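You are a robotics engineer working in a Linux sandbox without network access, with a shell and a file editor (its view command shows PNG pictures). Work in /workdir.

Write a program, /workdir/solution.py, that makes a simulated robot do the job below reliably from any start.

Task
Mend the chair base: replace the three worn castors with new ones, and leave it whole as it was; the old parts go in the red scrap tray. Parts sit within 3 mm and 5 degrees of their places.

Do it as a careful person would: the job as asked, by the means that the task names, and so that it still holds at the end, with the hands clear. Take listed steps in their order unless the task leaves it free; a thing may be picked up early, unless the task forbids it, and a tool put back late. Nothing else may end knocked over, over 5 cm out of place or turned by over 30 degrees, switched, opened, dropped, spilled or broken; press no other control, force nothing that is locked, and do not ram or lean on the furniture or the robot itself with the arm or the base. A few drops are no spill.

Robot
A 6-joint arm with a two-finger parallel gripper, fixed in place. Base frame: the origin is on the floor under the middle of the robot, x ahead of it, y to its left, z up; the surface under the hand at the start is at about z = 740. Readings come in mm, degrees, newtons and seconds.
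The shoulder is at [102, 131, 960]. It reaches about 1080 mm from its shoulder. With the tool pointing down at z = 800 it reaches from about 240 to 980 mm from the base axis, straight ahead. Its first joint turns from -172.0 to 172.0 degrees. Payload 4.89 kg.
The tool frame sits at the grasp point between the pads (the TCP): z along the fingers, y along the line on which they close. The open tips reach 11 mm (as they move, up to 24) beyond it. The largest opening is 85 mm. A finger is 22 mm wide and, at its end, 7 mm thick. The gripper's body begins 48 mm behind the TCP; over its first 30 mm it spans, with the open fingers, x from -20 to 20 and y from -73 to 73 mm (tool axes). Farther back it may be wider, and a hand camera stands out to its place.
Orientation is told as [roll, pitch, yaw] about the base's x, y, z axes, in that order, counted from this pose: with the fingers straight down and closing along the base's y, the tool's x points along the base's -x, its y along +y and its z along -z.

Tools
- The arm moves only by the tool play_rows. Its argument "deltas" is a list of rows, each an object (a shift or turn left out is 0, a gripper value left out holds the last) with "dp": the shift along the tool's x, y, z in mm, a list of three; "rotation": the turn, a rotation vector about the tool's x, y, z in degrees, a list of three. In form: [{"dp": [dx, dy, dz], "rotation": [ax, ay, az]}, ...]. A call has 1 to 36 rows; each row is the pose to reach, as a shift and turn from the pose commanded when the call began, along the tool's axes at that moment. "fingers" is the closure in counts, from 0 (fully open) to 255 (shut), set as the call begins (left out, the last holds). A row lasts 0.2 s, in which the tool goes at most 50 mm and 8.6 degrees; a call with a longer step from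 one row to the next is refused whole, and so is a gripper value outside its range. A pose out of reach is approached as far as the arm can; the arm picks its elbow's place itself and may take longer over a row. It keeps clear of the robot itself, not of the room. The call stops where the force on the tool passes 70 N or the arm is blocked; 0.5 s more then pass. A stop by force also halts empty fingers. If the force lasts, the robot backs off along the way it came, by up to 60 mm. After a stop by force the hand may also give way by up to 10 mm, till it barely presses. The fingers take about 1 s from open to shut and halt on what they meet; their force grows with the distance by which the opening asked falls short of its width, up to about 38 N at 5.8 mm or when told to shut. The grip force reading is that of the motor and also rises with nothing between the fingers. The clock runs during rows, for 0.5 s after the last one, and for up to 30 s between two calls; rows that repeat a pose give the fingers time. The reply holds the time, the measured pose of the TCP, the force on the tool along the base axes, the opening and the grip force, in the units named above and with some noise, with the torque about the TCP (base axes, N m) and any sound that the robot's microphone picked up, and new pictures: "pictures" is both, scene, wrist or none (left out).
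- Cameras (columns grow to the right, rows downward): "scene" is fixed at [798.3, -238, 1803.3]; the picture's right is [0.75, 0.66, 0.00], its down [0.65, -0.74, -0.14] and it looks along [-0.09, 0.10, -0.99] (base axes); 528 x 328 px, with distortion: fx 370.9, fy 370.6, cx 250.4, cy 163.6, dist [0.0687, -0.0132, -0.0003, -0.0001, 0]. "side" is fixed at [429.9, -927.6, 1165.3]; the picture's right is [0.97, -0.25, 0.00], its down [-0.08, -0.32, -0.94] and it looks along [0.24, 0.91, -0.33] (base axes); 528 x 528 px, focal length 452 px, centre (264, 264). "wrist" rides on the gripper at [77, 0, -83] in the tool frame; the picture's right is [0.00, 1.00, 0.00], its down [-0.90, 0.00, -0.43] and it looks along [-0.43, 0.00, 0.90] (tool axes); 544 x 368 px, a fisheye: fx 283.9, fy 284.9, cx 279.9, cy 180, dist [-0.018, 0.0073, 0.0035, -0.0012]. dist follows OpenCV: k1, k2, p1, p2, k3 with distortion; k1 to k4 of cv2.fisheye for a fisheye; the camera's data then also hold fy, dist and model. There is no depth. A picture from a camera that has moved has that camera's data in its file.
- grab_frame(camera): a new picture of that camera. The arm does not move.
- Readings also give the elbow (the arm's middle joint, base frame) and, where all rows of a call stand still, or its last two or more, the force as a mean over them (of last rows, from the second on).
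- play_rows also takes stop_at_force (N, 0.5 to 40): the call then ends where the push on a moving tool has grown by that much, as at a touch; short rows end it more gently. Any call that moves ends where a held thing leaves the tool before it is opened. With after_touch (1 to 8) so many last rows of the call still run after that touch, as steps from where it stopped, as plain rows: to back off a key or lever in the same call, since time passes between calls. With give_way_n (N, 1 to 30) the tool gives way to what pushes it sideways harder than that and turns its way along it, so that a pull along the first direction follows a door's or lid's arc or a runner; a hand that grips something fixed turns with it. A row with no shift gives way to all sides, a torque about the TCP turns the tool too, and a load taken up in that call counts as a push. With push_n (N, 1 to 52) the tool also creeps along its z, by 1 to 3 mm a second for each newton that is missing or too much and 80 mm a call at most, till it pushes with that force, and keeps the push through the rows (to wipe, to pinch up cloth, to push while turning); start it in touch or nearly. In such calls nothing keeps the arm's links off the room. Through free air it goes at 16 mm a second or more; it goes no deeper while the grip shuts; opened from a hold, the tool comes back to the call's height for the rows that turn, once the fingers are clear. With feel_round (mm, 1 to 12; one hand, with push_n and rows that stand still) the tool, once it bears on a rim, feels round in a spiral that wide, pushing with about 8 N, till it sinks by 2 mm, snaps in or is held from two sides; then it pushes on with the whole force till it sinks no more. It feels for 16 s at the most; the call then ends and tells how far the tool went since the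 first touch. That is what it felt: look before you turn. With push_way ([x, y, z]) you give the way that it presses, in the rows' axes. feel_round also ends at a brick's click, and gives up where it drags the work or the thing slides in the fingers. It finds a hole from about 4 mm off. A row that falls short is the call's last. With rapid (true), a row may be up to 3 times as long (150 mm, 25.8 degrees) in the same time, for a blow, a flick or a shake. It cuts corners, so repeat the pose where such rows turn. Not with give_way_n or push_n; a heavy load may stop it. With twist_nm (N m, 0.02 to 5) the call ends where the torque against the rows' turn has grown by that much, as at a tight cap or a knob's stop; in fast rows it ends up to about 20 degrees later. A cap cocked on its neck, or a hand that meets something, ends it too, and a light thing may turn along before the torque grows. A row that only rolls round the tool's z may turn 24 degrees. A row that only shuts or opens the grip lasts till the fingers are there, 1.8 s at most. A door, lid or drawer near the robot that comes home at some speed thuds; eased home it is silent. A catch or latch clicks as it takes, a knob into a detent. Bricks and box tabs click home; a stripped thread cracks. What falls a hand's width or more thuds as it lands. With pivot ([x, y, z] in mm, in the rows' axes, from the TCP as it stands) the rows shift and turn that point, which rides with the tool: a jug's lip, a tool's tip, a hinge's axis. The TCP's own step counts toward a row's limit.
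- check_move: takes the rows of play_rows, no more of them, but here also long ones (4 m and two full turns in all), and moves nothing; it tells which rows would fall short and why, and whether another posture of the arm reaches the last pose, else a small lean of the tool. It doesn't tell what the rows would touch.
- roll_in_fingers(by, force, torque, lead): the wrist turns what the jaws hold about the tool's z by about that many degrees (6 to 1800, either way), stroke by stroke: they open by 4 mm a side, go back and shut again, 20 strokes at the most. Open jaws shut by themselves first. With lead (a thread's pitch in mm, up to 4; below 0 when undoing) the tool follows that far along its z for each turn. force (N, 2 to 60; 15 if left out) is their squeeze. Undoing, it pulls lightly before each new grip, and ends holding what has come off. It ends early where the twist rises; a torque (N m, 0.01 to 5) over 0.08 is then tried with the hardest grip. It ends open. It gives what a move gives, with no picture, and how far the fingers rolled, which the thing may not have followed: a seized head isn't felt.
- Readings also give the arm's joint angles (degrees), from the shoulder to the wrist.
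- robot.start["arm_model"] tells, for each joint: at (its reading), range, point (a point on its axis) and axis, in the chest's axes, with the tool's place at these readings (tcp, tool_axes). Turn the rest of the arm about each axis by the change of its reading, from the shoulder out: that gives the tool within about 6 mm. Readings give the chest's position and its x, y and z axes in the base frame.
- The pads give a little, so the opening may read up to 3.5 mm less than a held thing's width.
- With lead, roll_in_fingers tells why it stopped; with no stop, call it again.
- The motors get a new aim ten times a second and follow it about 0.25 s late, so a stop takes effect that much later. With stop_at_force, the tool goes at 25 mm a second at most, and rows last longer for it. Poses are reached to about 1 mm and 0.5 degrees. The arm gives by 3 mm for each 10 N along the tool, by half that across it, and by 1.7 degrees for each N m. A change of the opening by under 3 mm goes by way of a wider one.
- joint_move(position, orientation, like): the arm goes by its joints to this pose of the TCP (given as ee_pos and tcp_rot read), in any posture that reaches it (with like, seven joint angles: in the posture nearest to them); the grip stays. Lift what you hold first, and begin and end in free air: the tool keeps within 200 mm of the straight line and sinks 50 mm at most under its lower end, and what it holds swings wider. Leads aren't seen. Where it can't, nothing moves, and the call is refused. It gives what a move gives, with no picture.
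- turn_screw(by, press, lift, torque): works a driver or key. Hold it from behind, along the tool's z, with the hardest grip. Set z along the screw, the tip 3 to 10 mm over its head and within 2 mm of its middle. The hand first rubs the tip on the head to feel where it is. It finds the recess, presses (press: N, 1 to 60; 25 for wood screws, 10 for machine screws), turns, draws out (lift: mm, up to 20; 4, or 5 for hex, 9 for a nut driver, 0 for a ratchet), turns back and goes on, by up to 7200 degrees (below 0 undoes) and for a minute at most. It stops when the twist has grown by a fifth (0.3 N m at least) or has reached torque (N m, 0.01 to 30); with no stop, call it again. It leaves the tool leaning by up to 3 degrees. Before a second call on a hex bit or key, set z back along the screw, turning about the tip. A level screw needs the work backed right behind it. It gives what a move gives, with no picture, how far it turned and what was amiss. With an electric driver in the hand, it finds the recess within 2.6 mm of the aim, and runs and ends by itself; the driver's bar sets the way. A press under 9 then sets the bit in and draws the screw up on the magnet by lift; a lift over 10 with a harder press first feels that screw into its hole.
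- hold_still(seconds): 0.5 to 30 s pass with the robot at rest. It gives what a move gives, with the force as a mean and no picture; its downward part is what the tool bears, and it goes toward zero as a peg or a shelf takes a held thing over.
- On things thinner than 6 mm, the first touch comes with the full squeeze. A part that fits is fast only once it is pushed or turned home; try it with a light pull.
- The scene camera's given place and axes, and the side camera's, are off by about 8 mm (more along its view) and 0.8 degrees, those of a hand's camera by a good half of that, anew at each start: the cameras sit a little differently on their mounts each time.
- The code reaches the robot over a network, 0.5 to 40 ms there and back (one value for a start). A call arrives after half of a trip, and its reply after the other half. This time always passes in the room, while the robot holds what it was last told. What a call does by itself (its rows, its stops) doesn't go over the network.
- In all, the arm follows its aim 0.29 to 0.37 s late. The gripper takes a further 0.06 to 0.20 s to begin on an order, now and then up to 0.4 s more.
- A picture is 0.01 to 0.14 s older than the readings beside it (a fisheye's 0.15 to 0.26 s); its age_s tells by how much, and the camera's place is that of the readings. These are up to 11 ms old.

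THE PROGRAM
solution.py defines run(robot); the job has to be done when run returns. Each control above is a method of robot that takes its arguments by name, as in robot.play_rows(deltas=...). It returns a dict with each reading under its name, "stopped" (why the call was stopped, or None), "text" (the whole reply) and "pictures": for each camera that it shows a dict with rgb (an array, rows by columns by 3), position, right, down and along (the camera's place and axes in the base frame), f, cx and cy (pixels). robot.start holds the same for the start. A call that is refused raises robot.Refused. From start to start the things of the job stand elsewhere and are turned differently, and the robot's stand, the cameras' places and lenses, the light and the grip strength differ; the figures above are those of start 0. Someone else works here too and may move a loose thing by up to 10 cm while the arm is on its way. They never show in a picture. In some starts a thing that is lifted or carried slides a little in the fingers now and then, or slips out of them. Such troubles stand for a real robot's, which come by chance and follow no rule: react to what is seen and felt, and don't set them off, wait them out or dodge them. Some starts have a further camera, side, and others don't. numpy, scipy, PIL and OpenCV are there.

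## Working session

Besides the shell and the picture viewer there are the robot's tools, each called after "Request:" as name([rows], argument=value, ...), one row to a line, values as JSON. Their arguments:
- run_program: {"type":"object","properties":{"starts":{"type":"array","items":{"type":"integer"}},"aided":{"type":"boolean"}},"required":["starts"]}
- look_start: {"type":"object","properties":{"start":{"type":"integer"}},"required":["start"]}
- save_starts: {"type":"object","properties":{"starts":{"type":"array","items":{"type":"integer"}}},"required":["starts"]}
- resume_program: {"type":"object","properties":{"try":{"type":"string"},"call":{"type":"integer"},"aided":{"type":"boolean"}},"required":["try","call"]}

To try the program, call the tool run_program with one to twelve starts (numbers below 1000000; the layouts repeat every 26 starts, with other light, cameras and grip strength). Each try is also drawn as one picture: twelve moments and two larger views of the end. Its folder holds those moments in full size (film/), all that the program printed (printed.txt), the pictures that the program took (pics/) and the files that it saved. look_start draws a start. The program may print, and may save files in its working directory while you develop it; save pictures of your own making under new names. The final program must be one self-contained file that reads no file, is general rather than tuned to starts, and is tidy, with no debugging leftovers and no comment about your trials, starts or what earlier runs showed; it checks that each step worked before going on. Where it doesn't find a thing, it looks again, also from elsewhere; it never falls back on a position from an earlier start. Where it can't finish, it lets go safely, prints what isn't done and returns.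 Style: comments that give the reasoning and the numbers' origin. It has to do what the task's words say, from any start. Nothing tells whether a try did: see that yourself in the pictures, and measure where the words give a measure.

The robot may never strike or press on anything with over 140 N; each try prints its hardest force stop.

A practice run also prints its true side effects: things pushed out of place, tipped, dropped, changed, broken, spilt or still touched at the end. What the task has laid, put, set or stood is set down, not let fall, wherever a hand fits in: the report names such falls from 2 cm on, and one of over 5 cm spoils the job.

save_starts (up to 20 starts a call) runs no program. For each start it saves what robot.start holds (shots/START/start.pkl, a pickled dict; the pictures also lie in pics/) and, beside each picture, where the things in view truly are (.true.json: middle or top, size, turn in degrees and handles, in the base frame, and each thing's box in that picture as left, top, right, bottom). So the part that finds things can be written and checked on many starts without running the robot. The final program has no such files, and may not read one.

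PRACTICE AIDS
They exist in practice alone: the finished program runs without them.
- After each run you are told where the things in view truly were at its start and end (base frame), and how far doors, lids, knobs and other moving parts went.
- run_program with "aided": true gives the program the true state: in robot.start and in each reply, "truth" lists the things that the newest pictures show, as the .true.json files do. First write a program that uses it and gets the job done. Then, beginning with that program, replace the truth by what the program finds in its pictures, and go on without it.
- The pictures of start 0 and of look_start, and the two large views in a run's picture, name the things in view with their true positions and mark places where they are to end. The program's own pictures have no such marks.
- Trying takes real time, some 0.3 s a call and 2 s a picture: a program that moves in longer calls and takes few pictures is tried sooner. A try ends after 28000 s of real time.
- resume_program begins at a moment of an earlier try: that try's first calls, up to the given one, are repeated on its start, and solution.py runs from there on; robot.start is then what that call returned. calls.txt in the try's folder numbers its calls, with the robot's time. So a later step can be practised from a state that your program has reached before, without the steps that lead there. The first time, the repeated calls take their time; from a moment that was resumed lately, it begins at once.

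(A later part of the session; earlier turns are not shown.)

View /workdir/dev/a.png

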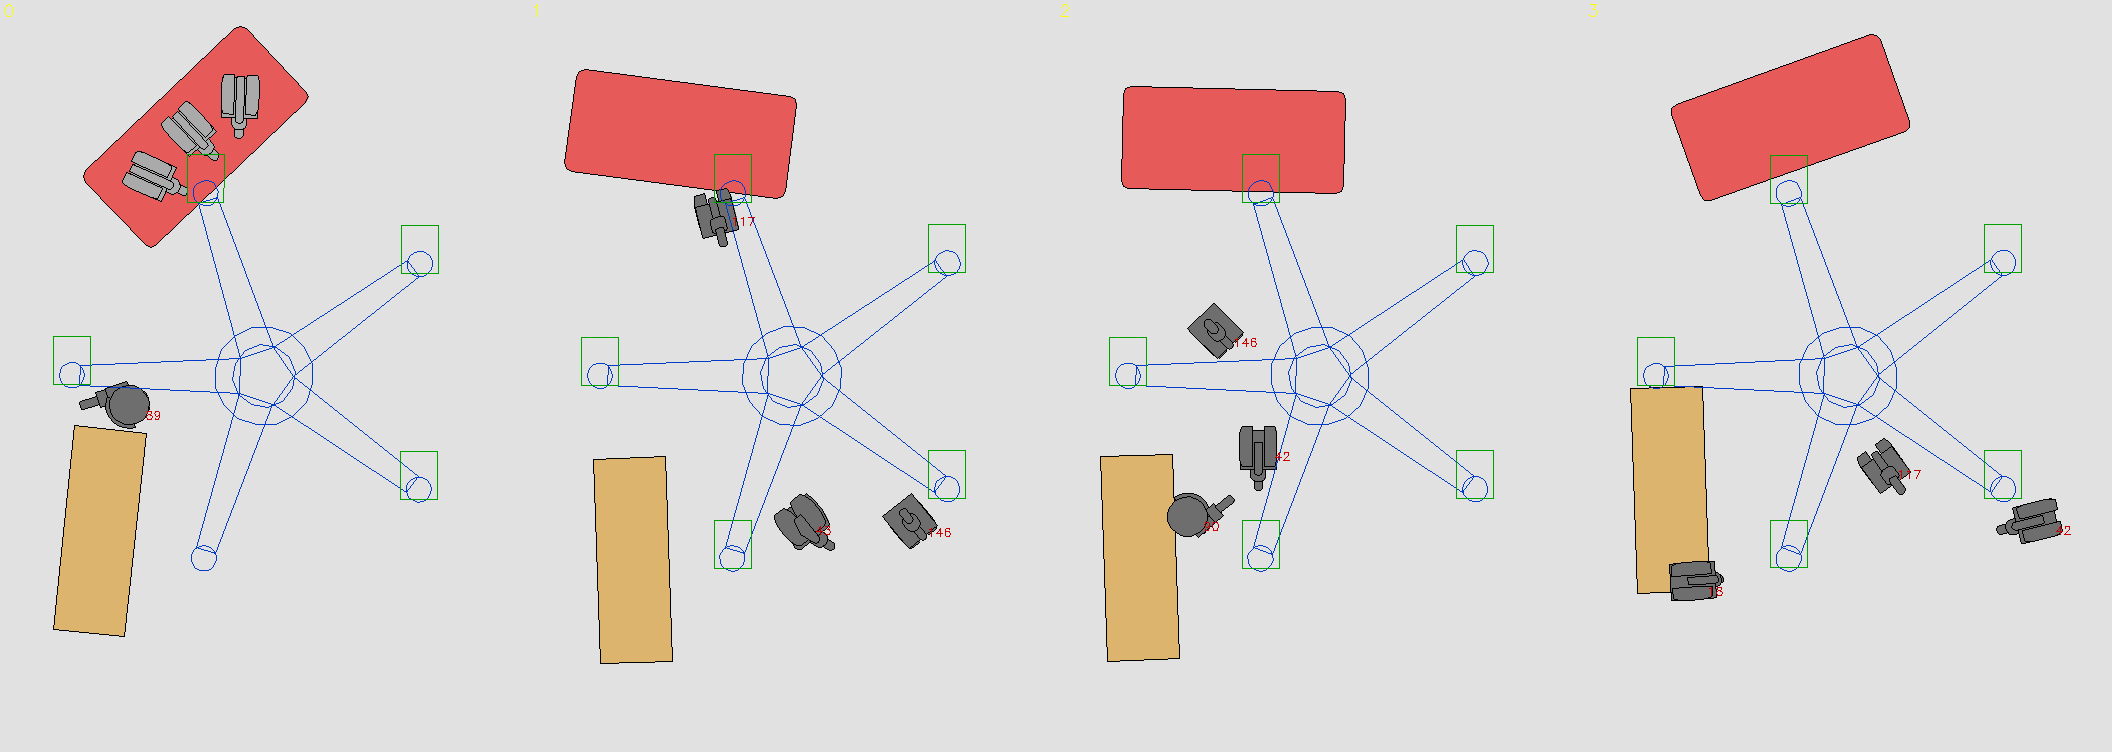

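View /workdir/dev/b.png

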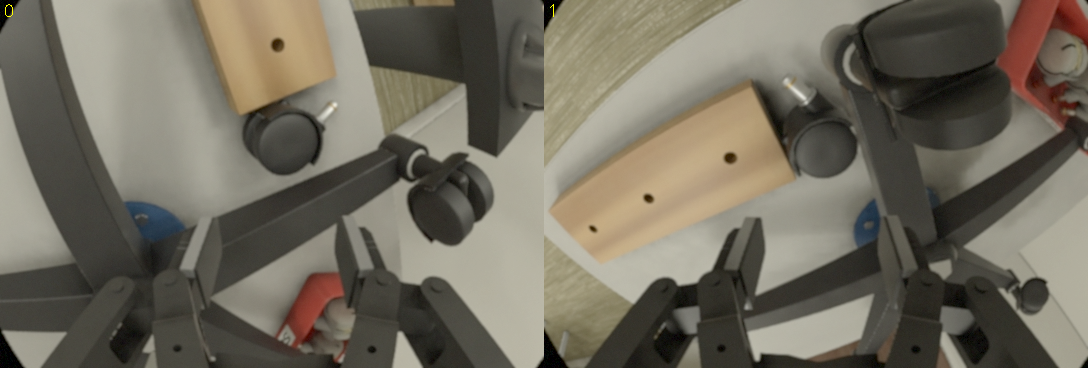

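```bash
cd /workdir; wc -l src/*; cat src/s0_head* src/s1_parts* src/s2_view*
```

```text
   142 src/s0_head.py
   130 src/s1_parts.py
   234 src/s2_view.py
   244 src/s3_arm.py
   350 src/s4_find.py
   379 src/s5_scene.py
   291 src/s6_plan.py
   235 src/s7_job.py
  2005 total
import collections
import functools
import itertools

import cv2
import numpy as np
from scipy.spatial import ConvexHull
from scipy.spatial.distance import cdist
from scipy.spatial.transform import Rotation

X, Y, Z = np.eye(3)


# ---------------------------------------------------------------- poses
# A pose is a 4 x 4 matrix; lengths are mm and angles degrees throughout.

def unit(v):
    v = np.asarray(v, float)
    return v / (np.linalg.norm(v, axis=-1, keepdims=True) + 1e-12)


def turn(vector):
    """The rotation matrix of a rotation vector."""
    return Rotation.from_rotvec(np.radians(vector)).as_matrix()


def turn_of(matrix):
    """The rotation vector of a rotation matrix."""
    return np.degrees(Rotation.from_matrix(matrix).as_rotvec())


def pose(place=(0, 0, 0), axes=np.eye(3)):
    T = np.eye(4)
    T[:3, :3], T[:3, 3] = axes, place
    return T


def inverse(T):
    return pose(-T[:3, :3].T @ T[:3, 3], T[:3, :3].T)


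def apply(T, points):
    return np.asarray(points, float) @ T[:3, :3].T + T[:3, 3]


def shifted(T, by):
    return pose(T[:3, 3] + by, T[:3, :3])


def nudged(T, step):
    """T after a shift step[:3] and a turn step[3:] about its own origin, both in the outer axes."""
    return pose(T[:3, 3] + step[:3], turn(step[3:]) @ T[:3, :3])


def apart(A, B):
    """Distance and angle between two poses."""
    return np.linalg.norm(A[:3, 3] - B[:3, 3]), np.linalg.norm(turn_of(A[:3, :3].T @ B[:3, :3]))


def between(A, B, share):
    return pose(A[:3, 3] + share * (B[:3, 3] - A[:3, 3]), A[:3, :3] @ turn(share * turn_of(A[:3, :3].T @ B[:3, :3])))


def heading(angle):
    return np.array([np.cos(np.radians(angle)), np.sin(np.radians(angle)), 0.0])


def bearing(v):
    return np.degrees(np.arctan2(v[1], v[0]))


def best_of(pairs):
    """The pair whose first item, its score, is highest."""
    return max(pairs, key=lambda pair: pair[0])


# ---------------------------------------------------------------- solids

class Solid:
    """A convex body: corners for outlines, faces for sight lines and clearance.

    tone tells how its outline shows: DARK (black plastic) gets brighter outwards, WARM (red or
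    wood) gets bluer outwards, PALE may go either way; None only hides things or is in the way.
    """
    DARK, PALE, WARM = 1, 2, 3

    def __init__(self, corners, tone=None, faces=None):
        self.corners, self.tone = np.asarray(corners, float), tone
        if faces is None:
            faces = ConvexHull(self.corners).equations
            faces = faces[np.unique(faces.round(3) + 0.0, axis=0, return_index=True)[1]]
        self.faces = faces
        self.low, self.high = self.corners.min(0), self.corners.max(0)
        self.middle = (self.low + self.high) / 2
        self.radius = np.linalg.norm(self.corners - self.middle, axis=1).max()

    def at(self, T):
        normals = self.faces[:, :3] @ T[:3, :3].T
        return Solid(apply(T, self.corners), self.tone,
                     np.column_stack([normals, self.faces[:, 3] - normals @ T[:3, 3]]))

    def distance(self, points):
        """Never more than the true distance; below zero inside."""
        return (points @ self.faces[:, :3].T + self.faces[:, 3]).max(-1)

    def entry(self, eye, rays):
        """How far each unit ray from eye runs before it enters; inf where it passes by."""
        out = np.full(len(rays), np.inf)
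        to = self.middle - eye
        along = rays @ to
        near = np.flatnonzero((to @ to - along ** 2 < self.radius ** 2) & (along > -self.radius))
        if len(near):
            slope = rays[near] @ self.faces[:, :3].T
            slope[slope == 0] = 1e-12
            t = -(self.faces[:, :3] @ eye + self.faces[:, 3]) / slope
            enter = np.where(slope < 0, t, -np.inf).max(1)
            leave = np.where(slope > 0, t, np.inf).min(1)
            out[near] = np.where((enter < leave) & (leave > 0), enter, np.inf)
        return out


def placed(solids, T):
    return [s.at(T) for s in solids]


def first_hit(solids, eye, rays):
    out = np.full(len(rays), np.inf)
    for s in solids:
        out = np.minimum(out, s.entry(eye, rays))
    return out


def box(xs, ys, zs):
    return np.array(list(itertools.product(xs, ys, zs)), float)


def lathe(profile, axis=2, about=(0, 0, 0), sides=28, arc=None):
    """Corners of a body of revolution; profile lists (radius, place along the axis)."""
    angles = np.radians(np.linspace(*arc, sides) if arc else np.arange(sides) * 360.0 / sides)
    first, second = [np.eye(3)[k] for k in range(3) if k != axis]
    ring = np.outer(np.cos(angles), first) + np.outer(np.sin(angles), second)
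    return np.concatenate([r * ring + h * np.eye(3)[axis] for r, h in profile]) + about


# ---------------------------------------------------------------- the parts
# Dimensions come from fitting these shapes to calibrated close-up pictures.

TABLE = 740.0           # the task's rough height of the surface; the survey measures it
STEM_X = 18.0           # a castor's frame: origin mid-axle, y along the axle, stem towards -z
STEM_TIP = np.array([STEM_X, 0, -58.0])
CASTOR_WIDTH = 46.0     # across the wheels' faces
STEM_DEPTH = 21.5       # how far the stem goes into its socket
LEG_LENGTH = 240.0      # hub to socket
SOCKET_TOP = 102.5      # over the table
SEATED = 139.5          # a seated castor's axle over the table
TRAY = np.array([139.0, 64.0, 50.0])     # half length, half width, height
TRAY_FLOOR = 4.0
RACK = np.array([128.0, 45.0, 28.0])
# A castor with a level axle rests at these tilts from stem-down, with its axle this high.
RESTS = {42.3: 34.5, 71.0: 29.4, 117.0: 25.3, 146.0: 25.0}


def castor_shape(tone, hub):
    wheel = [(24.8, 7.9), (24.8, 20.2), (23.3, 21.5), (16.0, 23.2)]
    web = np.concatenate([lathe([(4.8, -22), (4.8, 6)], about=(23.7, 0, 0), sides=8),
                          lathe([(hub, -4.5), (hub, 4.5)], axis=1, sides=12)])
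    return [Solid(lathe(wheel, axis=1, sides=24), tone),
            Solid(lathe([(r, -y) for r, y in wheel], axis=1, sides=24), tone),
            Solid(lathe([(29.4, -22.8), (29.4, 22.8)], axis=1, sides=13, arc=(184.7, 355.3)), tone),
            Solid(web, tone),
            Solid(lathe([(9.6, -35), (9.6, -22)], about=(STEM_X, 0, 0), sides=14), tone),
            Solid(lathe([(5.4, -35), (5.4, -56), (3.9, -58)], about=(STEM_X, 0, 0), sides=12), Solid.PALE)]


# A worn castor is grey, and tangled thread fills the gap between its wheels.
NEW_SHAPE, WORN_SHAPE = castor_shape(Solid.DARK, 5), castor_shape(Solid.PALE, 23)
# A castor as an obstacle: wheels with hood, neck, stem.
CASTOR_BULK = [Solid(np.concatenate([lathe([(25.5, -23), (25.5, 23)], axis=1, sides=14),
                                     lathe([(30, -23), (30, 23)], axis=1, sides=8, arc=(184, 356))])),
               Solid(lathe([(10, -36), (10, -12)], about=(STEM_X, 0, 0), sides=8)),
               Solid(lathe([(6, -36), (6, -58)], about=(STEM_X, 0, 0), sides=6))]


def base_shape():
    leg = np.concatenate([box([30], [-21.7, 21.7], [31.3, 73.8]), box([230], [-12.4, 12.4], [76.6, 94.0])])
    boss = lathe([(15.8, 71.6), (15.8, SOCKET_TOP - 0.3)], about=(LEG_LENGTH, 0, 0), sides=18)
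    star = [Solid(c, Solid.DARK).at(pose(axes=turn(72 * k * Z))) for k in range(5) for c in (leg, boss)]
    return star + [Solid(lathe([(39, 0), (39, 92), (30, 102)], sides=12)),
                   Solid(lathe([(62, 0), (62, 13)], sides=16))]


def block(half_length, half_width, height, tone=None):
    return Solid(box([-half_length, half_length], [-half_width, half_width], [0, height]), tone)


BASE_SHAPE = base_shape()
RACK_SHAPE = [block(*RACK, Solid.WARM)]
TRAY_SHAPE = [Solid(np.concatenate([lathe([(8, 0), (10, TRAY[2])], sides=8, about=corner) for corner in
                                    box([10 - TRAY[0], TRAY[0] - 10], [10 - TRAY[1], TRAY[1] - 10], [0])]),
                    Solid.WARM)]
TRAY_BULK = ([block(TRAY[0], TRAY[1], TRAY_FLOOR)]
             + [block(2.5, TRAY[1], TRAY[2]).at(pose(s * (TRAY[0] - 1) * X)) for s in (1, -1)]
             + [block(TRAY[0], 2.5, TRAY[2]).at(pose(s * (TRAY[1] - 1) * Y)) for s in (1, -1)])
# The robot's own dark plate, mast and foot, from the point where its first two axes meet.
STAND = [Solid(box([-190, 125], [-235, 140], [-230, -160])),
         Solid(lathe([(40, -160), (40, 900)], about=(-135, -172, 0), sides=10)),
         Solid(lathe([(85, -160), (85, 70)], sides=12))]


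# ---------------------------------------------------------------- the hand

OPEN = 85.0


@functools.lru_cache(maxsize=None)
def finger_shapes(width):
    """The two fingers at an opening, in the tool frame. Each rides on a 57.5 mm parallelogram."""
    half = width / 2
    swing = np.arcsin((half - 5.7) / 57.5)
    joint = np.array([half + 7.5, 57.5 * np.cos(swing) - 77.5])
    crank = 0.575 - swing
    elbow = np.array([30.6 + 31.7 * np.cos(crank), -83.5 + 31.7 * np.sin(crank)])
    knuckle = joint + (18, -6.5)

    def link(ends, half_x, radius):
        return np.concatenate([lathe([(radius, -half_x), (radius, half_x)], axis=0, sides=8, about=(0, *e))
                               for e in ends])

    one = [box([-11, 11], [half, half + 7.5], [joint[1] + 7, joint[1] + 44.5]),
           box([-8, 8], [half + 4, half + 13], [joint[1], joint[1] + 38]),
           link([joint, (13.2, -77.5)], 19.5, 6.2),
           link([joint, knuckle, elbow, (30.6, -83.5)], 14.5, 6.5)]
    return [Solid(c * (1, side, 1)) for side in (1, -1) for c in one]


PALM = [Solid(np.concatenate([box([-19, 19], [-20, 20], [-63]), box([-19, 19], [-43, 43], [-80, -100])])),
        Solid(box([-57, -36], [-15, 15], [-120, -76]))]
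CAMERA_CUBE = Solid(box([-14, 14], [-14, 14], [-14, 14])).at(pose((83, 0, -95.5), turn(-25.5 * Y)))


def skin(solids, gap):
    """Points over the solids' surfaces, about gap apart, corners first."""
    out = []
    for s in solids:
        triangles = s.corners[ConvexHull(s.corners).simplices]
        shares = np.array([(a, b, 12 - a - b) for a in range(13) for b in range(13 - a)]) / 12
        points = np.concatenate([s.corners, (shares @ triangles).reshape(-1, 3)])
        while len(points):
            out.append(points[0])
            points = points[np.linalg.norm(points - points[0], axis=1) > gap]
    return np.array(out)


def balls(points, radius):
    return np.column_stack([points, np.full(len(points), float(radius))])


@functools.lru_cache(maxsize=None)
def hand_balls(width):
    """The hand as balls (x, y, z, radius) in the tool frame: fine at the tips, coarse further back."""
    fingers = finger_shapes(width)
    body = [(0, 0, z) for z in range(-120, -290, -20)]
    # The task gives the body's front as 48 mm behind the TCP, nearer than it looks.
    front = box(np.arange(-18, 19, 9), np.arange(-18, 19, 9), [-50])
    return np.concatenate([balls(skin(fingers[0::4] + fingers[1::4], 7), 0),
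                           balls(skin(fingers[2::4] + fingers[3::4], 11), 1.5),
                           balls(skin(PALM + [CAMERA_CUBE], 13), 2), balls(front, 4),
                           balls(body, 41), balls([(45, 0, -116), (60, 0, -108)], 10),
                           balls(lathe([(26, -98)], sides=8), 14)])


CASTOR_SKIN = skin(NEW_SHAPE[:3] + NEW_SHAPE[4:], 7)


# ---------------------------------------------------------------- pictures

class View:
    """A picture with its camera. mount is the hand camera's correction, shared by all its views."""

    def __init__(self, picture, mount=None, hand=()):
        self.rgb = cv2.GaussianBlur(np.asarray(picture['rgb'], np.float32), (0, 0), 0.7)
        self.lens = picture
        u, _, v = np.linalg.svd(np.column_stack([picture[k] for k in ('right', 'down', 'along')]))
        self.told = pose(picture['position'], u @ v)
        self.mount = [np.eye(4)] if mount is None else mount
        self.hand = list(hand)
        # The brightest channel keeps the tray and the wood apart from black, the blue one from grey.
        self.bright = self.rgb.max(2)
        self.channels = np.dstack([self.bright, self.rgb[..., 2]])
        self.level = float(np.percentile(self.bright, 75))
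        self.white = self.level * np.array([1, 0.95, 0.84])     # the table's colour, until it is measured

    def roughness(self):
        """From 0 on the smooth table, grain and soft shadows included, to 1 among sharp edges."""
        soft = cv2.GaussianBlur(self.rgb[..., 2], (0, 0), 0.7)
        bend = abs(soft - cv2.GaussianBlur(soft, (0, 0), 1.6)) / self.level
        return cv2.GaussianBlur(np.clip(bend / 0.012 - 0.3, 0, 1), (0, 0), 1.5)

    @property
    def pose(self):
        return self.told @ self.mount[0]

    @property
    def eye(self):
        return self.pose[:3, 3]

    def pixels(self, points, camera=None):
        T = self.pose if camera is None else camera
        q = (np.asarray(points, float) - T[:3, 3]) @ T[:3, :3]
        k = self.lens.get('dist', np.zeros(5))
        if self.lens.get('model') == 'fisheye':
            r = np.hypot(q[..., 0], q[..., 1]) + 1e-9
            t = np.minimum(np.arctan2(r, q[..., 2]), 1.4)
            t = t * (1 + t ** 2 * (k[0] + t ** 2 * (k[1] + t ** 2 * (k[2] + t ** 2 * k[3]))))
            x, y = t * q[..., 0] / r, t * q[..., 1] / r
        else:
            depth = np.maximum(q[..., 2], 1.0)
            x, y = np.clip(q[..., 0] / depth, -1.5, 1.5), np.clip(q[..., 1] / depth, -1.5, 1.5)
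            r2 = x * x + y * y
            s = 1 + r2 * (k[0] + r2 * (k[1] + r2 * k[4]))
            x, y = (x * s + 2 * k[2] * x * y + k[3] * (r2 + 2 * x * x),
                    y * s + 2 * k[3] * x * y + k[2] * (r2 + 2 * y * y))
        return np.stack([self.lens['f'] * x + self.lens['cx'],
                         self.lens.get('fy', self.lens['f']) * y + self.lens['cy']], -1)

    def inside(self, uv, border=3):
        h, w = self.bright.shape
        ok = (uv[..., 0] > border) & (uv[..., 0] < w - 1 - border)
        ok &= (uv[..., 1] > border) & (uv[..., 1] < h - 1 - border)
        if self.lens.get('model') == 'fisheye':
            # The corners lie outside the lens's image circle, and the palm fills the lowest rows.
            ok &= uv[..., 1] < h - 12
            ok &= np.hypot(uv[..., 0] - self.lens['cx'], uv[..., 1] - self.lens['cy']) < self.lens['f']
        return ok

    def sample(self, image, uv):
        shape = uv.shape[:-1]
        flat = uv.reshape(-1, 2).astype(np.float32)
        n = len(flat)
        flat = np.concatenate([flat, np.zeros((512 - n % 512, 2), np.float32)]).reshape(-1, 512, 2)
        out = cv2.remap(image, flat, None, cv2.INTER_LINEAR, borderMode=cv2.BORDER_REPLICATE)
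        return out.reshape((-1,) + image.shape[2:])[:n].reshape(shape + image.shape[2:])

    def sees(self, points, solids=()):
        """Which points lie in the picture with neither the hand nor one of the solids before them."""
        flat = points.reshape(-1, 3)
        ok = self.inside(self.pixels(flat))
        to = flat[ok] - self.eye
        ok[ok] = first_hit(self.hand + list(solids), self.eye, unit(to)) > np.linalg.norm(to, axis=1)
        return ok.reshape(points.shape[:-1])


def outline(view, solids, others, spacing=3.0):
    """Points on the solids' outlines that ought to show as edges, with outward normals and tones.

    A point is left out where something hides it, or where black lies before black.
    """
    eye = view.eye
    points, outwards, owners = [], [], []
    for n, solid in enumerate(solids):
        ahead = unit(solid.middle - eye)
        to = solid.corners - eye
        depth = to @ ahead
        if solid.tone is None or depth.min() < 10:
            continue
        first = unit(np.cross(ahead, X if abs(ahead[0]) < 0.8 else Y))
        flat = to @ np.column_stack([first, np.cross(ahead, first)]) / depth[:, None] * view.lens['f']
        ring = cv2.convexHull(flat.astype(np.float32), returnPoints=False).ravel()
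        after = np.roll(ring, -1)
        length = np.linalg.norm(flat[after] - flat[ring], axis=1)
        ends = np.cumsum(length)
        marks = np.arange(spacing / 2, ends[-1], spacing)
        side = np.searchsorted(ends, marks)
        share = 1 - (ends[side] - marks) / length[side]
        a, b = solid.corners[ring[side]], solid.corners[after[side]]
        p = a + (b - a) * share[:, None]
        out = unit(np.cross(b - a, p - eye))
        points.append(p)
        outwards.append(out * np.sign(out @ (eye - solid.corners.mean(0)))[:, None])
        owners.append(np.full(len(p), n))
    if not points:
        return np.zeros((0, 3)), np.zeros((0, 2)), np.zeros(0, int)
    p, out, owner = np.concatenate(points), np.concatenate(outwards), np.concatenate(owners)
    keep = view.inside(view.pixels(p))
    p, out, owner = p[keep], out[keep], owner[keep]
    far = np.linalg.norm(p - eye, axis=1)
    tone = np.array([s.tone or 0 for s in solids])[owner]
    # The sight line is tested 1.5 pixels outside the outline, where the edge's bright side is read.
    rays = unit(p + out * (1.5 * far / view.lens['f'])[:, None] - eye)
    keep = np.ones(len(p), bool)
    for solid in list(solids) + list(others) + view.hand:
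        hit = solid.entry(eye, rays)
        keep &= hit > far + 2
        if solid.tone != Solid.PALE:
            keep &= ~(np.isfinite(hit) & (tone != Solid.PALE) & ((tone == Solid.WARM) | (solid.tone != Solid.WARM)))
    p, out, tone, far = p[keep], out[keep], tone[keep], far[keep]
    along = view.pixels(p + np.cross(out, unit(p - eye))) - view.pixels(p)
    normal = unit(along[:, ::-1] * (1, -1))
    normal *= np.sign(((view.pixels(p + out) - view.pixels(p)) * normal).sum(1))[:, None]
    return p, normal, tone


def edges(view, points, normals, tones, reach):
    """For each outline point: how many pixels outwards the picture's edge lies, and how clear it is."""
    steps = np.arange(-reach - 1, reach + 1.01, 0.5)
    uv = view.pixels(points)[:, None] + steps[:, None] * normals[:, None]
    line = view.sample(view.channels, uv)
    line = np.where((tones == Solid.DARK)[:, None], line[..., 0], line[..., 1])
    slope = (line[:, 2:] - line[:, :-2]) / view.level
    slope = np.where((tones == Solid.PALE)[:, None], abs(slope), slope)
    steps = steps[1:-1]
    peak = (slope[:, 1:-1] >= slope[:, :-2]) & (slope[:, 1:-1] > slope[:, 2:]) & (slope[:, 1:-1] > 0.012)
    merit = np.where(peak, np.sqrt(abs(slope[:, 1:-1])) * np.exp(-0.7 * (steps[1:-1] / reach) ** 2), 0)
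    best, rows = merit.argmax(1) + 1, np.arange(len(points))
    a, b, c = slope[rows, best - 1], slope[rows, best], slope[rows, best + 1]
    offset = steps[best] + 0.25 * np.clip((a - c) / np.minimum(a - 2 * b + c, -1e-6), -1, 1)
    # A rise of a tenth of the table's brightness within a pixel is a fully clear edge.
    return offset, np.where(merit.max(1) > 0, np.clip(b / 0.1, 0, 1), 0.0)


class Body:
    """A thing with a pose, a shape to look for and a bulk to keep clear of."""

    def __init__(self, T, shape, bulk=None):
        self.pose, self.shape, self.bulk = T, shape, shape if bulk is None else bulk

    @property
    def place(self):
        return self.pose[:3, 3]

    @property
    def worn(self):
        return self.shape is WORN_SHAPE

    def solids(self):
        return placed(self.shape, self.pose)

    def obstacles(self):
        return placed(self.bulk, self.pose)


# How far a fit may move a body, as standard deviations of shift (x, y, z) and turn (x, y, z).
FREE = np.array([20, 20, 20, 30, 30, 30.0])
UPRIGHT = np.array([20, 20, 20, 0.01, 0.01, 30])
ON_TABLE = np.array([20, 20, 0.01, 0.01, 0.01, 30])
IN_HAND = np.array([5, 0.3, 5, 0.3, 8, 0.3])       # tool axes: it can only slide along the pads
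MOUNT_PLAY = np.array([5, 5, 5, 0.5, 0.5, 0.5])      # the task's figure for the hand camera


def fit(bodies, views, others, reaches, play=FREE, calibrate=False, axes=np.eye(3)):
    """Moves the bodies until their outlines lie on the pictures' edges, searching ever closer by.

    play counts along the given axes. With calibrate, the hand camera's mount is fitted as well.
    """
    count = 6 * (len(bodies) + 1)
    prior = 1 / np.concatenate([np.tile(play, len(bodies)), MOUNT_PLAY * (1 if calibrate else 1e-4)]) ** 2
    moved = np.zeros(count)
    for reach in reaches:
        solids = [b.solids() for b in bodies]
        rows, offsets, weights = [], [], []
        for n, body in enumerate(bodies):
            around = list(others) + [s for m, group in enumerate(solids) if m != n for s in group]
            for view in views:
                p, normal, tone = outline(view, solids[n], around)
                if len(p) == 0:
                    continue
                offset, clear = edges(view, p, normal, tone, reach)
                uv, camera = view.pixels(p), view.pose
                gain = np.column_stack([((view.pixels(p + 0.1 * e) - uv) * normal).sum(1) * 10 for e in (X, Y, Z)])
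                row = np.zeros((len(p), count))
                row[:, 6 * n:6 * n + 3] = gain @ axes
                row[:, 6 * n + 3:6 * n + 6] = np.radians(np.cross(p - body.place, gain)) @ axes
                row[:, -6:-3] = -gain @ camera[:3, :3]
                row[:, -3:] = -np.radians(np.cross(p - camera[:3, 3], gain)) @ camera[:3, :3]
                rows.append(row)
                offsets.append(offset)
                weights.append(clear)
        if not rows:
            return
        J, offset, clear = np.concatenate(rows), np.concatenate(offsets), np.concatenate(weights)
        step = np.zeros(count)
        for scale in (1.0, 0.5, 0.3, 0.25, 0.25):
            # Cauchy weights shed the edges of other things; a wide search counts as a rough one.
            w = clear / (1 + ((offset - J @ step) / (scale * reach)) ** 2) * (2 / reach) ** 2
            step = np.linalg.solve(J.T @ (J * w[:, None]) + np.diag(prior), J.T @ (w * offset) - prior * moved)
        moved += step
        for n, body in enumerate(bodies):
            body.pose = nudged(body.pose, (step[6 * n:6 * n + 6].reshape(2, 3) @ axes.T).ravel())
        if calibrate:
            views[0].mount[0] = views[0].mount[0] @ pose(step[-6:-3], turn(step[-3:]))


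def support(body, views, others, within=1.2):
    """The share of a body's visible outline that the pictures bear out, and the points counted."""
    good = total = 0
    solids = body.solids()
    for view in views:
        p, normal, tone = outline(view, solids, others)
        if len(p):
            offset, clear = edges(view, p, normal, tone, within + 1)
            # Grey on a grey table never makes a strong edge, so less is asked of it.
            clear = np.minimum(clear * np.where(tone == Solid.PALE, 3, 1.5), 1)
            good += (clear * np.exp(-0.5 * (offset / within) ** 2)).sum()
            total += len(p)
    return good / max(total, 1), total
```

```bash
cd /workdir; cat src/s3_arm*
```

```text
# ---------------------------------------------------------------- the arm

class Trouble(Exception):
    """A step did not work; the caller looks again and tries anew."""


class Kinematics:
    """Closed-form joint angles of the elbow-up, wrist-down posture in which the arm starts."""

    def __init__(self, start):
        model = start['arm_model']
        p = np.array(model['point'], float) + start['chest position']
        tcp = np.array(model['tcp'], float) + start['chest position']
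        side, along = np.array(model['axis'][1], float), np.array(model['tool_axes'][2], float)
        self.base = np.array([p[0, 0], p[0, 1], p[1, 2]])
        self.tool = (tcp - p[5]) @ along
        wrist = tcp - self.tool * along
        self.upper, self.fore, self.hand = (np.linalg.norm(np.cross(v, side))
                                            for v in (p[3] - p[1], p[4] - p[3], wrist - p[4]))
        self.shoulder_side, self.fore_side, self.wrist_side = ((v - self.base) @ side for v in (p[1], p[4], wrist))
        self.limits = np.delete(np.array(model['range'], float), 2, 0)
        # A nearly straight elbow and a nearly aligned wrist are singular, so both are kept away.
        self.limits[2, 0], self.limits[4] = 14, (14, 166)
        # Nothing is seen of the room behind, so the elbow stays within 370 mm of the first axis there.
        self.limits[1, 0] = -41

    def frame(self, places, along):
        """For tool places and directions: wrist centre, arm plane (out, side) and the wrist's link."""
        wrist = places - self.tool * along
        to = wrist - self.base
        radius = np.maximum(np.hypot(to[..., 0], to[..., 1]), self.wrist_side + 1e-6)
        first = np.arctan2(to[..., 1], to[..., 0]) - np.arcsin(self.wrist_side / radius)
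        out = np.stack([np.cos(first), np.sin(first), 0 * first], -1)
        side = np.cross(Z, out)
        return wrist, out, side, unit(np.cross(along, side))

    def solve(self, poses):
        """Joint angles, the degrees left to the nearest limit, and the links as balls."""
        x, along = poses[:, :3, 0], poses[:, :3, 2]
        wrist, out, side, link = self.frame(poses[:, :3, 3], along)
        end = wrist - self.hand * link
        r, h = ((end - self.base) * out).sum(1), end[:, 2] - self.base[2]
        bend = np.arccos(np.clip((r * r + h * h - self.upper ** 2 - self.fore ** 2)
                                 / (2 * self.upper * self.fore), -1, 1))
        lift = np.arctan2(r, h) - np.arctan2(self.fore * np.sin(bend), self.upper + self.fore * np.cos(bend))
        q = np.degrees(np.column_stack([
            np.arctan2(out[:, 1], out[:, 0]), lift, bend, lift + bend + np.arctan2(link[:, 2], (link * out).sum(1)),
            np.arccos(np.clip((along * side).sum(1), -1, 1)),
            np.arctan2((np.cross(-link, x) * along).sum(1), -(link * x).sum(1))]))
        spare = np.minimum(q - self.limits[:, 0], self.limits[:, 1] - q).min(1)
        elbow = self.base + self.upper * (np.sin(lift)[:, None] * out + np.cos(lift)[:, None] * Z)
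        inner = end + (self.fore_side - self.wrist_side) * side
        links = [(wrist - 45 * link, 52), (end + 25 * link, 58), (end - 25 * link, 58), ((end + inner) / 2, 55),
                 (inner - 25 * side, 62)] + [(inner + s * (elbow + self.fore_side * side - inner), 58)
                                             for s in (0, 0.15, 0.3, 0.5, 0.7, 0.85, 1)]
        # The hand and wrist must stay off the robot's own column and upper arm.
        shoulder = self.base + self.shoulder_side * side
        for point in (wrist, end, inner, poses[:, :3, 3] - 110 * along):
            for a, b in ((shoulder, elbow + self.shoulder_side * side), (self.base - 400 * Z, self.base + 20 * Z)):
                share = np.clip(((point - a) * (b - a)).sum(-1) / ((b - a) ** 2).sum(-1), 0, 1)
                gap = np.linalg.norm(point - a - share[:, None] * (b - a), axis=1)
                spare = np.where(gap < 165, -1, spare)
        return q, spare, np.stack([balls(*ball) for ball in links], 1)

    def leg(self, A, B, gap=12.0):
        """Poses from A (left out) to B. The last joint turns evenly, so it never crosses its limit."""
        roll = self.solve(np.array([A, B]))[0][:, 5]
        distance, angle = apart(A, B)
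        count = int(np.ceil(max(distance / gap, angle / 4, abs(roll[1] - roll[0]) / 4, 1)))
        share = np.arange(1, count + 1)[:, None] / count
        poses = np.tile(np.eye(4), (count, 1, 1))
        poses[:, :3, 3] = A[:3, 3] + share * (B[:3, 3] - A[:3, 3])
        if angle < 12 and abs(roll[1] - roll[0]) < 180:
            poses[:, :3, :3] = A[:3, :3] @ turn(share * turn_of(A[:3, :3].T @ B[:3, :3]))
            return poses
        along = unit(A[:3, 2] + share * (B[:3, 2] - A[:3, 2]))
        link = self.frame(poses[:, :3, 3], along)[3]
        roll = np.radians(roll[0] + share * (roll[1] - roll[0]))
        x = -np.cos(roll) * link - np.sin(roll) * np.cross(along, link)
        poses[:, :3, :3] = np.stack([x, np.cross(along, x), along], -1)
        return poses

    def path(self, stations, gap=12.0):
        return np.concatenate([stations[:1]] + [self.leg(a, b, gap) for a, b in zip(stations, stations[1:])])


FAR = 30.0      # clearances are not told apart beyond this


def clearance(world_balls, solids, table=-np.inf):
    """For each set of balls (sets by balls by 4): the least gap to the solids and the table."""
    sets, each = world_balls.shape[:2]
    flat = world_balls.reshape(-1, 4)
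    gaps = np.minimum(flat[:, 2] - flat[:, 3] - table, FAR)
    least, most = (flat[:, :3] - flat[:, 3:]).min(0) - FAR, (flat[:, :3] + flat[:, 3:]).max(0) + FAR
    solids = [s for s in solids if (s.high > least).all() and (s.low < most).all()]
    low = np.flatnonzero(flat[:, 2] - flat[:, 3] < max([s.high[2] for s in solids], default=-np.inf) + FAR)
    x, y, reach = flat[low, 0], flat[low, 1], flat[low, 3] + FAR
    for s in solids:
        near = low[(x + reach > s.low[0]) & (x - reach < s.high[0]) & (y + reach > s.low[1]) & (y - reach < s.high[1])]
        near = near[flat[near, 2] - flat[near, 3] < s.high[2] + FAR]
        gaps[near] = np.minimum(gaps[near], s.distance(flat[near, :3]) - flat[near, 3])
    return gaps.reshape(sets, each).min(1)


def lowest(poses, local_balls):
    """The height of the lowest of the balls, which are given in a moving frame, at each of its poses."""
    return (poses[:, 2, :3] @ local_balls[:, :3].T - local_balls[:, 3]).min(1) + poses[:, 2, 3]


def carried(poses, local_balls):
    """Balls given in a moving frame, at each of its poses."""
    out = np.empty((len(poses), len(local_balls), 4))
    out[..., :3] = local_balls[:, :3] @ poses[:, :3, :3].transpose(0, 2, 1) + poses[:, None, :3, 3]
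    out[..., 3] = local_balls[:, 3]
    return out


class Arm:
    """Moves the robot. Rows count from the commanded pose, so that pose is kept track of here."""
    DOWN = np.diag([-1.0, 1.0, -1.0])

    def __init__(self, robot):
        self.robot = robot
        self.kinematics = Kinematics(robot.start)
        self.mount = [np.eye(4)]
        self.sounds = []
        self.held = None        # the pose, in the tool frame, of the castor between the fingers
        self.held_width = 0.0
        self.read(robot.start)
        self.aim = self.pose
        self.camera = inverse(self.pose) @ View(robot.start['pictures']['wrist']).told

    def read(self, reply):
        self.pose = pose(reply['ee_pos'],
                         Rotation.from_euler('xyz', reply['tcp_rot'], degrees=True).as_matrix() @ self.DOWN)
        self.force = np.array(reply.get('mean force', reply['ft_force']), float)
        self.width = float(reply['grip_width'])
        self.squeeze = float(reply['grasp_force'])
        self.stopped = reply['stopped']
        self.sounds += [word for line in reply['text'].splitlines() if line.startswith('heard')
                        for word in ('snap', 'pop', 'thud') if word in line]

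    def play(self, poses, **options):
        """One call through the poses; tells whether it ran to its end."""
        back = inverse(self.aim)
        rows = [{'dp': (back @ T)[:3, 3].tolist(), 'rotation': turn_of((back @ T)[:3, :3]).tolist()} for T in poses]
        try:
            self.read(self.robot.play_rows(deltas=rows, **options))
        except self.robot.Refused as refusal:
            raise Trouble(f'a move was refused: {refusal}') from None
        if self.stopped:
            self.aim = self.pose if 'now the measured' in self.stopped else self.stopped_on([self.aim] + list(poses))
        else:
            self.aim = poses[-1]
        if self.held is not None and self.width < self.held_width - 8:
            self.held = None
            raise Trouble('a castor slipped out of the fingers')
        return not self.stopped

    def stopped_on(self, poses):
        """A stop leaves the commanded pose on the rows' line, as far along as the tool got."""
        here = self.pose[:3, 3]
        places = np.array([T[:3, 3] for T in poses])
        steps = np.diff(places, axis=0)
        shares = np.clip(((here - places[:-1]) * steps).sum(1) / ((steps ** 2).sum(1) + 1e-9), 0, 1)
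        line = [between(a, b, share) for a, b, share in zip(poses, poses[1:], shares)]
        return min(line, key=lambda T: np.dot(apart(T, self.pose), (1, 0.5)))

    def follow(self, stations, speed=180.0, guard=None):
        """Goes through the stations at up to speed mm/s; with guard, it stops at that many newtons."""
        path = self.kinematics.path([self.aim] + list(stations), gap=min(speed * 0.05, 4.0))
        # A row lasts 0.2 s and may turn 8.6 degrees; a degree is paced like 4.5 mm at full speed.
        steps = np.array([apart(a, b) for a, b in zip(path, path[1:])])
        time = np.concatenate([[0], np.cumsum(np.maximum(steps[:, 0] / (0.2 * speed), steps[:, 1] / 7.5) + 1e-9)])
        ramp = min(1.0, time[-1] / 4)
        marks = np.linspace(ramp, time[-1] - ramp, int(np.ceil(time[-1] - 2 * ramp)) + 1)
        rows = []
        for mark in [ramp / 3, *marks, time[-1] - ramp / 3]:
            k = min(np.searchsorted(time, mark), len(path) - 1)
            rows.append(between(path[k - 1], path[k], (mark - time[k - 1]) / (time[k] - time[k - 1])))
        rows += [path[-1]] * 2
        options = {} if guard is None else {'stop_at_force': guard}
        return all(self.play(rows[k:k + 36], **options) for k in range(0, len(rows), 36))

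    def go(self, stations, **options):
        """As follow, for a move that should meet nothing."""
        if not self.follow(stations, **options):
            raise Trouble(f'a move was cut short: {self.stopped}')
        distance, angle = apart(self.pose, self.aim)
        if distance > 2.5 or angle > 1:
            # The arm misses by 1 mm and 0.5 degrees at most, so track of the commanded pose was lost.
            self.aim = self.pose if angle > 0.6 else pose(self.pose[:3, 3], self.aim[:3, :3])
            if distance > 15 or not self.follow(stations[-1:], speed=25, guard=10):
                raise Trouble(f'a move ended {distance:.0f} mm short')

    def settle(self, T):
        """Takes out the millimetre by which the arm misses a pose."""
        for _ in range(2):
            distance, angle = apart(self.pose, T)
            if distance < 0.4 and angle < 0.3:
                return
            self.go([T @ inverse(self.pose) @ self.aim], speed=40)

    def feel_in(self, newtons):
        """Presses straight down and feels round, 5 mm wide, for a hole to sink into."""
        self.play([self.aim] * 5, push_n=newtons, feel_round=5, push_way=(-self.aim[2, :3]).tolist())
        if 'now the measured' not in (self.stopped or ''):
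            # The commanded pose crept along, and lies beyond the tool by the arm's give of 0.25 mm a newton.
            self.aim = pose(self.pose[:3, 3] - 0.25 * self.force, self.aim[:3, :3])

    def fingers(self, width):
        """Opens to a width, or shuts with the full force for 0. A count is a third of a millimetre."""
        counts = 255 if width == 0 else int(np.clip(round((OPEN - width) * 3), 0, 255))
        self.play([self.aim] * 5, fingers=counts)

    def view(self, camera='wrist', of_held=False):
        picture = self.robot.grab_frame(camera=camera)['pictures'][camera]
        if camera != 'wrist':
            return View(picture)
        hand = finger_shapes(round(self.width)) + PALM
        if self.held is not None and not of_held:
            hand += placed(CASTOR_BULK, self.held)
        return View(picture, self.mount, placed(hand, self.pose))

    @staticmethod
    def balls(width, held):
        """The hand, and the castor in it, in the tool frame."""
        hand = hand_balls(round(width))
        return hand if held is None else np.concatenate([hand, balls(apply(held, CASTOR_SKIN), 0)])

    def room(self, poses, width, solids, table, held=None):
        """The least gap of hand, arm and held castor at each pose; below zero where out of reach."""
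        poses = np.asarray(poses)
        _, spare, links = self.kinematics.solve(poses)
        gaps = np.where(spare > 3, clearance(links, solids, table), -FAR)
        local = self.balls(width, held)
        todo = np.flatnonzero(gaps > 0)
        for k in range(0, len(todo), 400):
            some = todo[k:k + 400]
            gaps[some] = np.minimum(gaps[some], clearance(carried(poses[some], local), solids, table))
        return gaps
```

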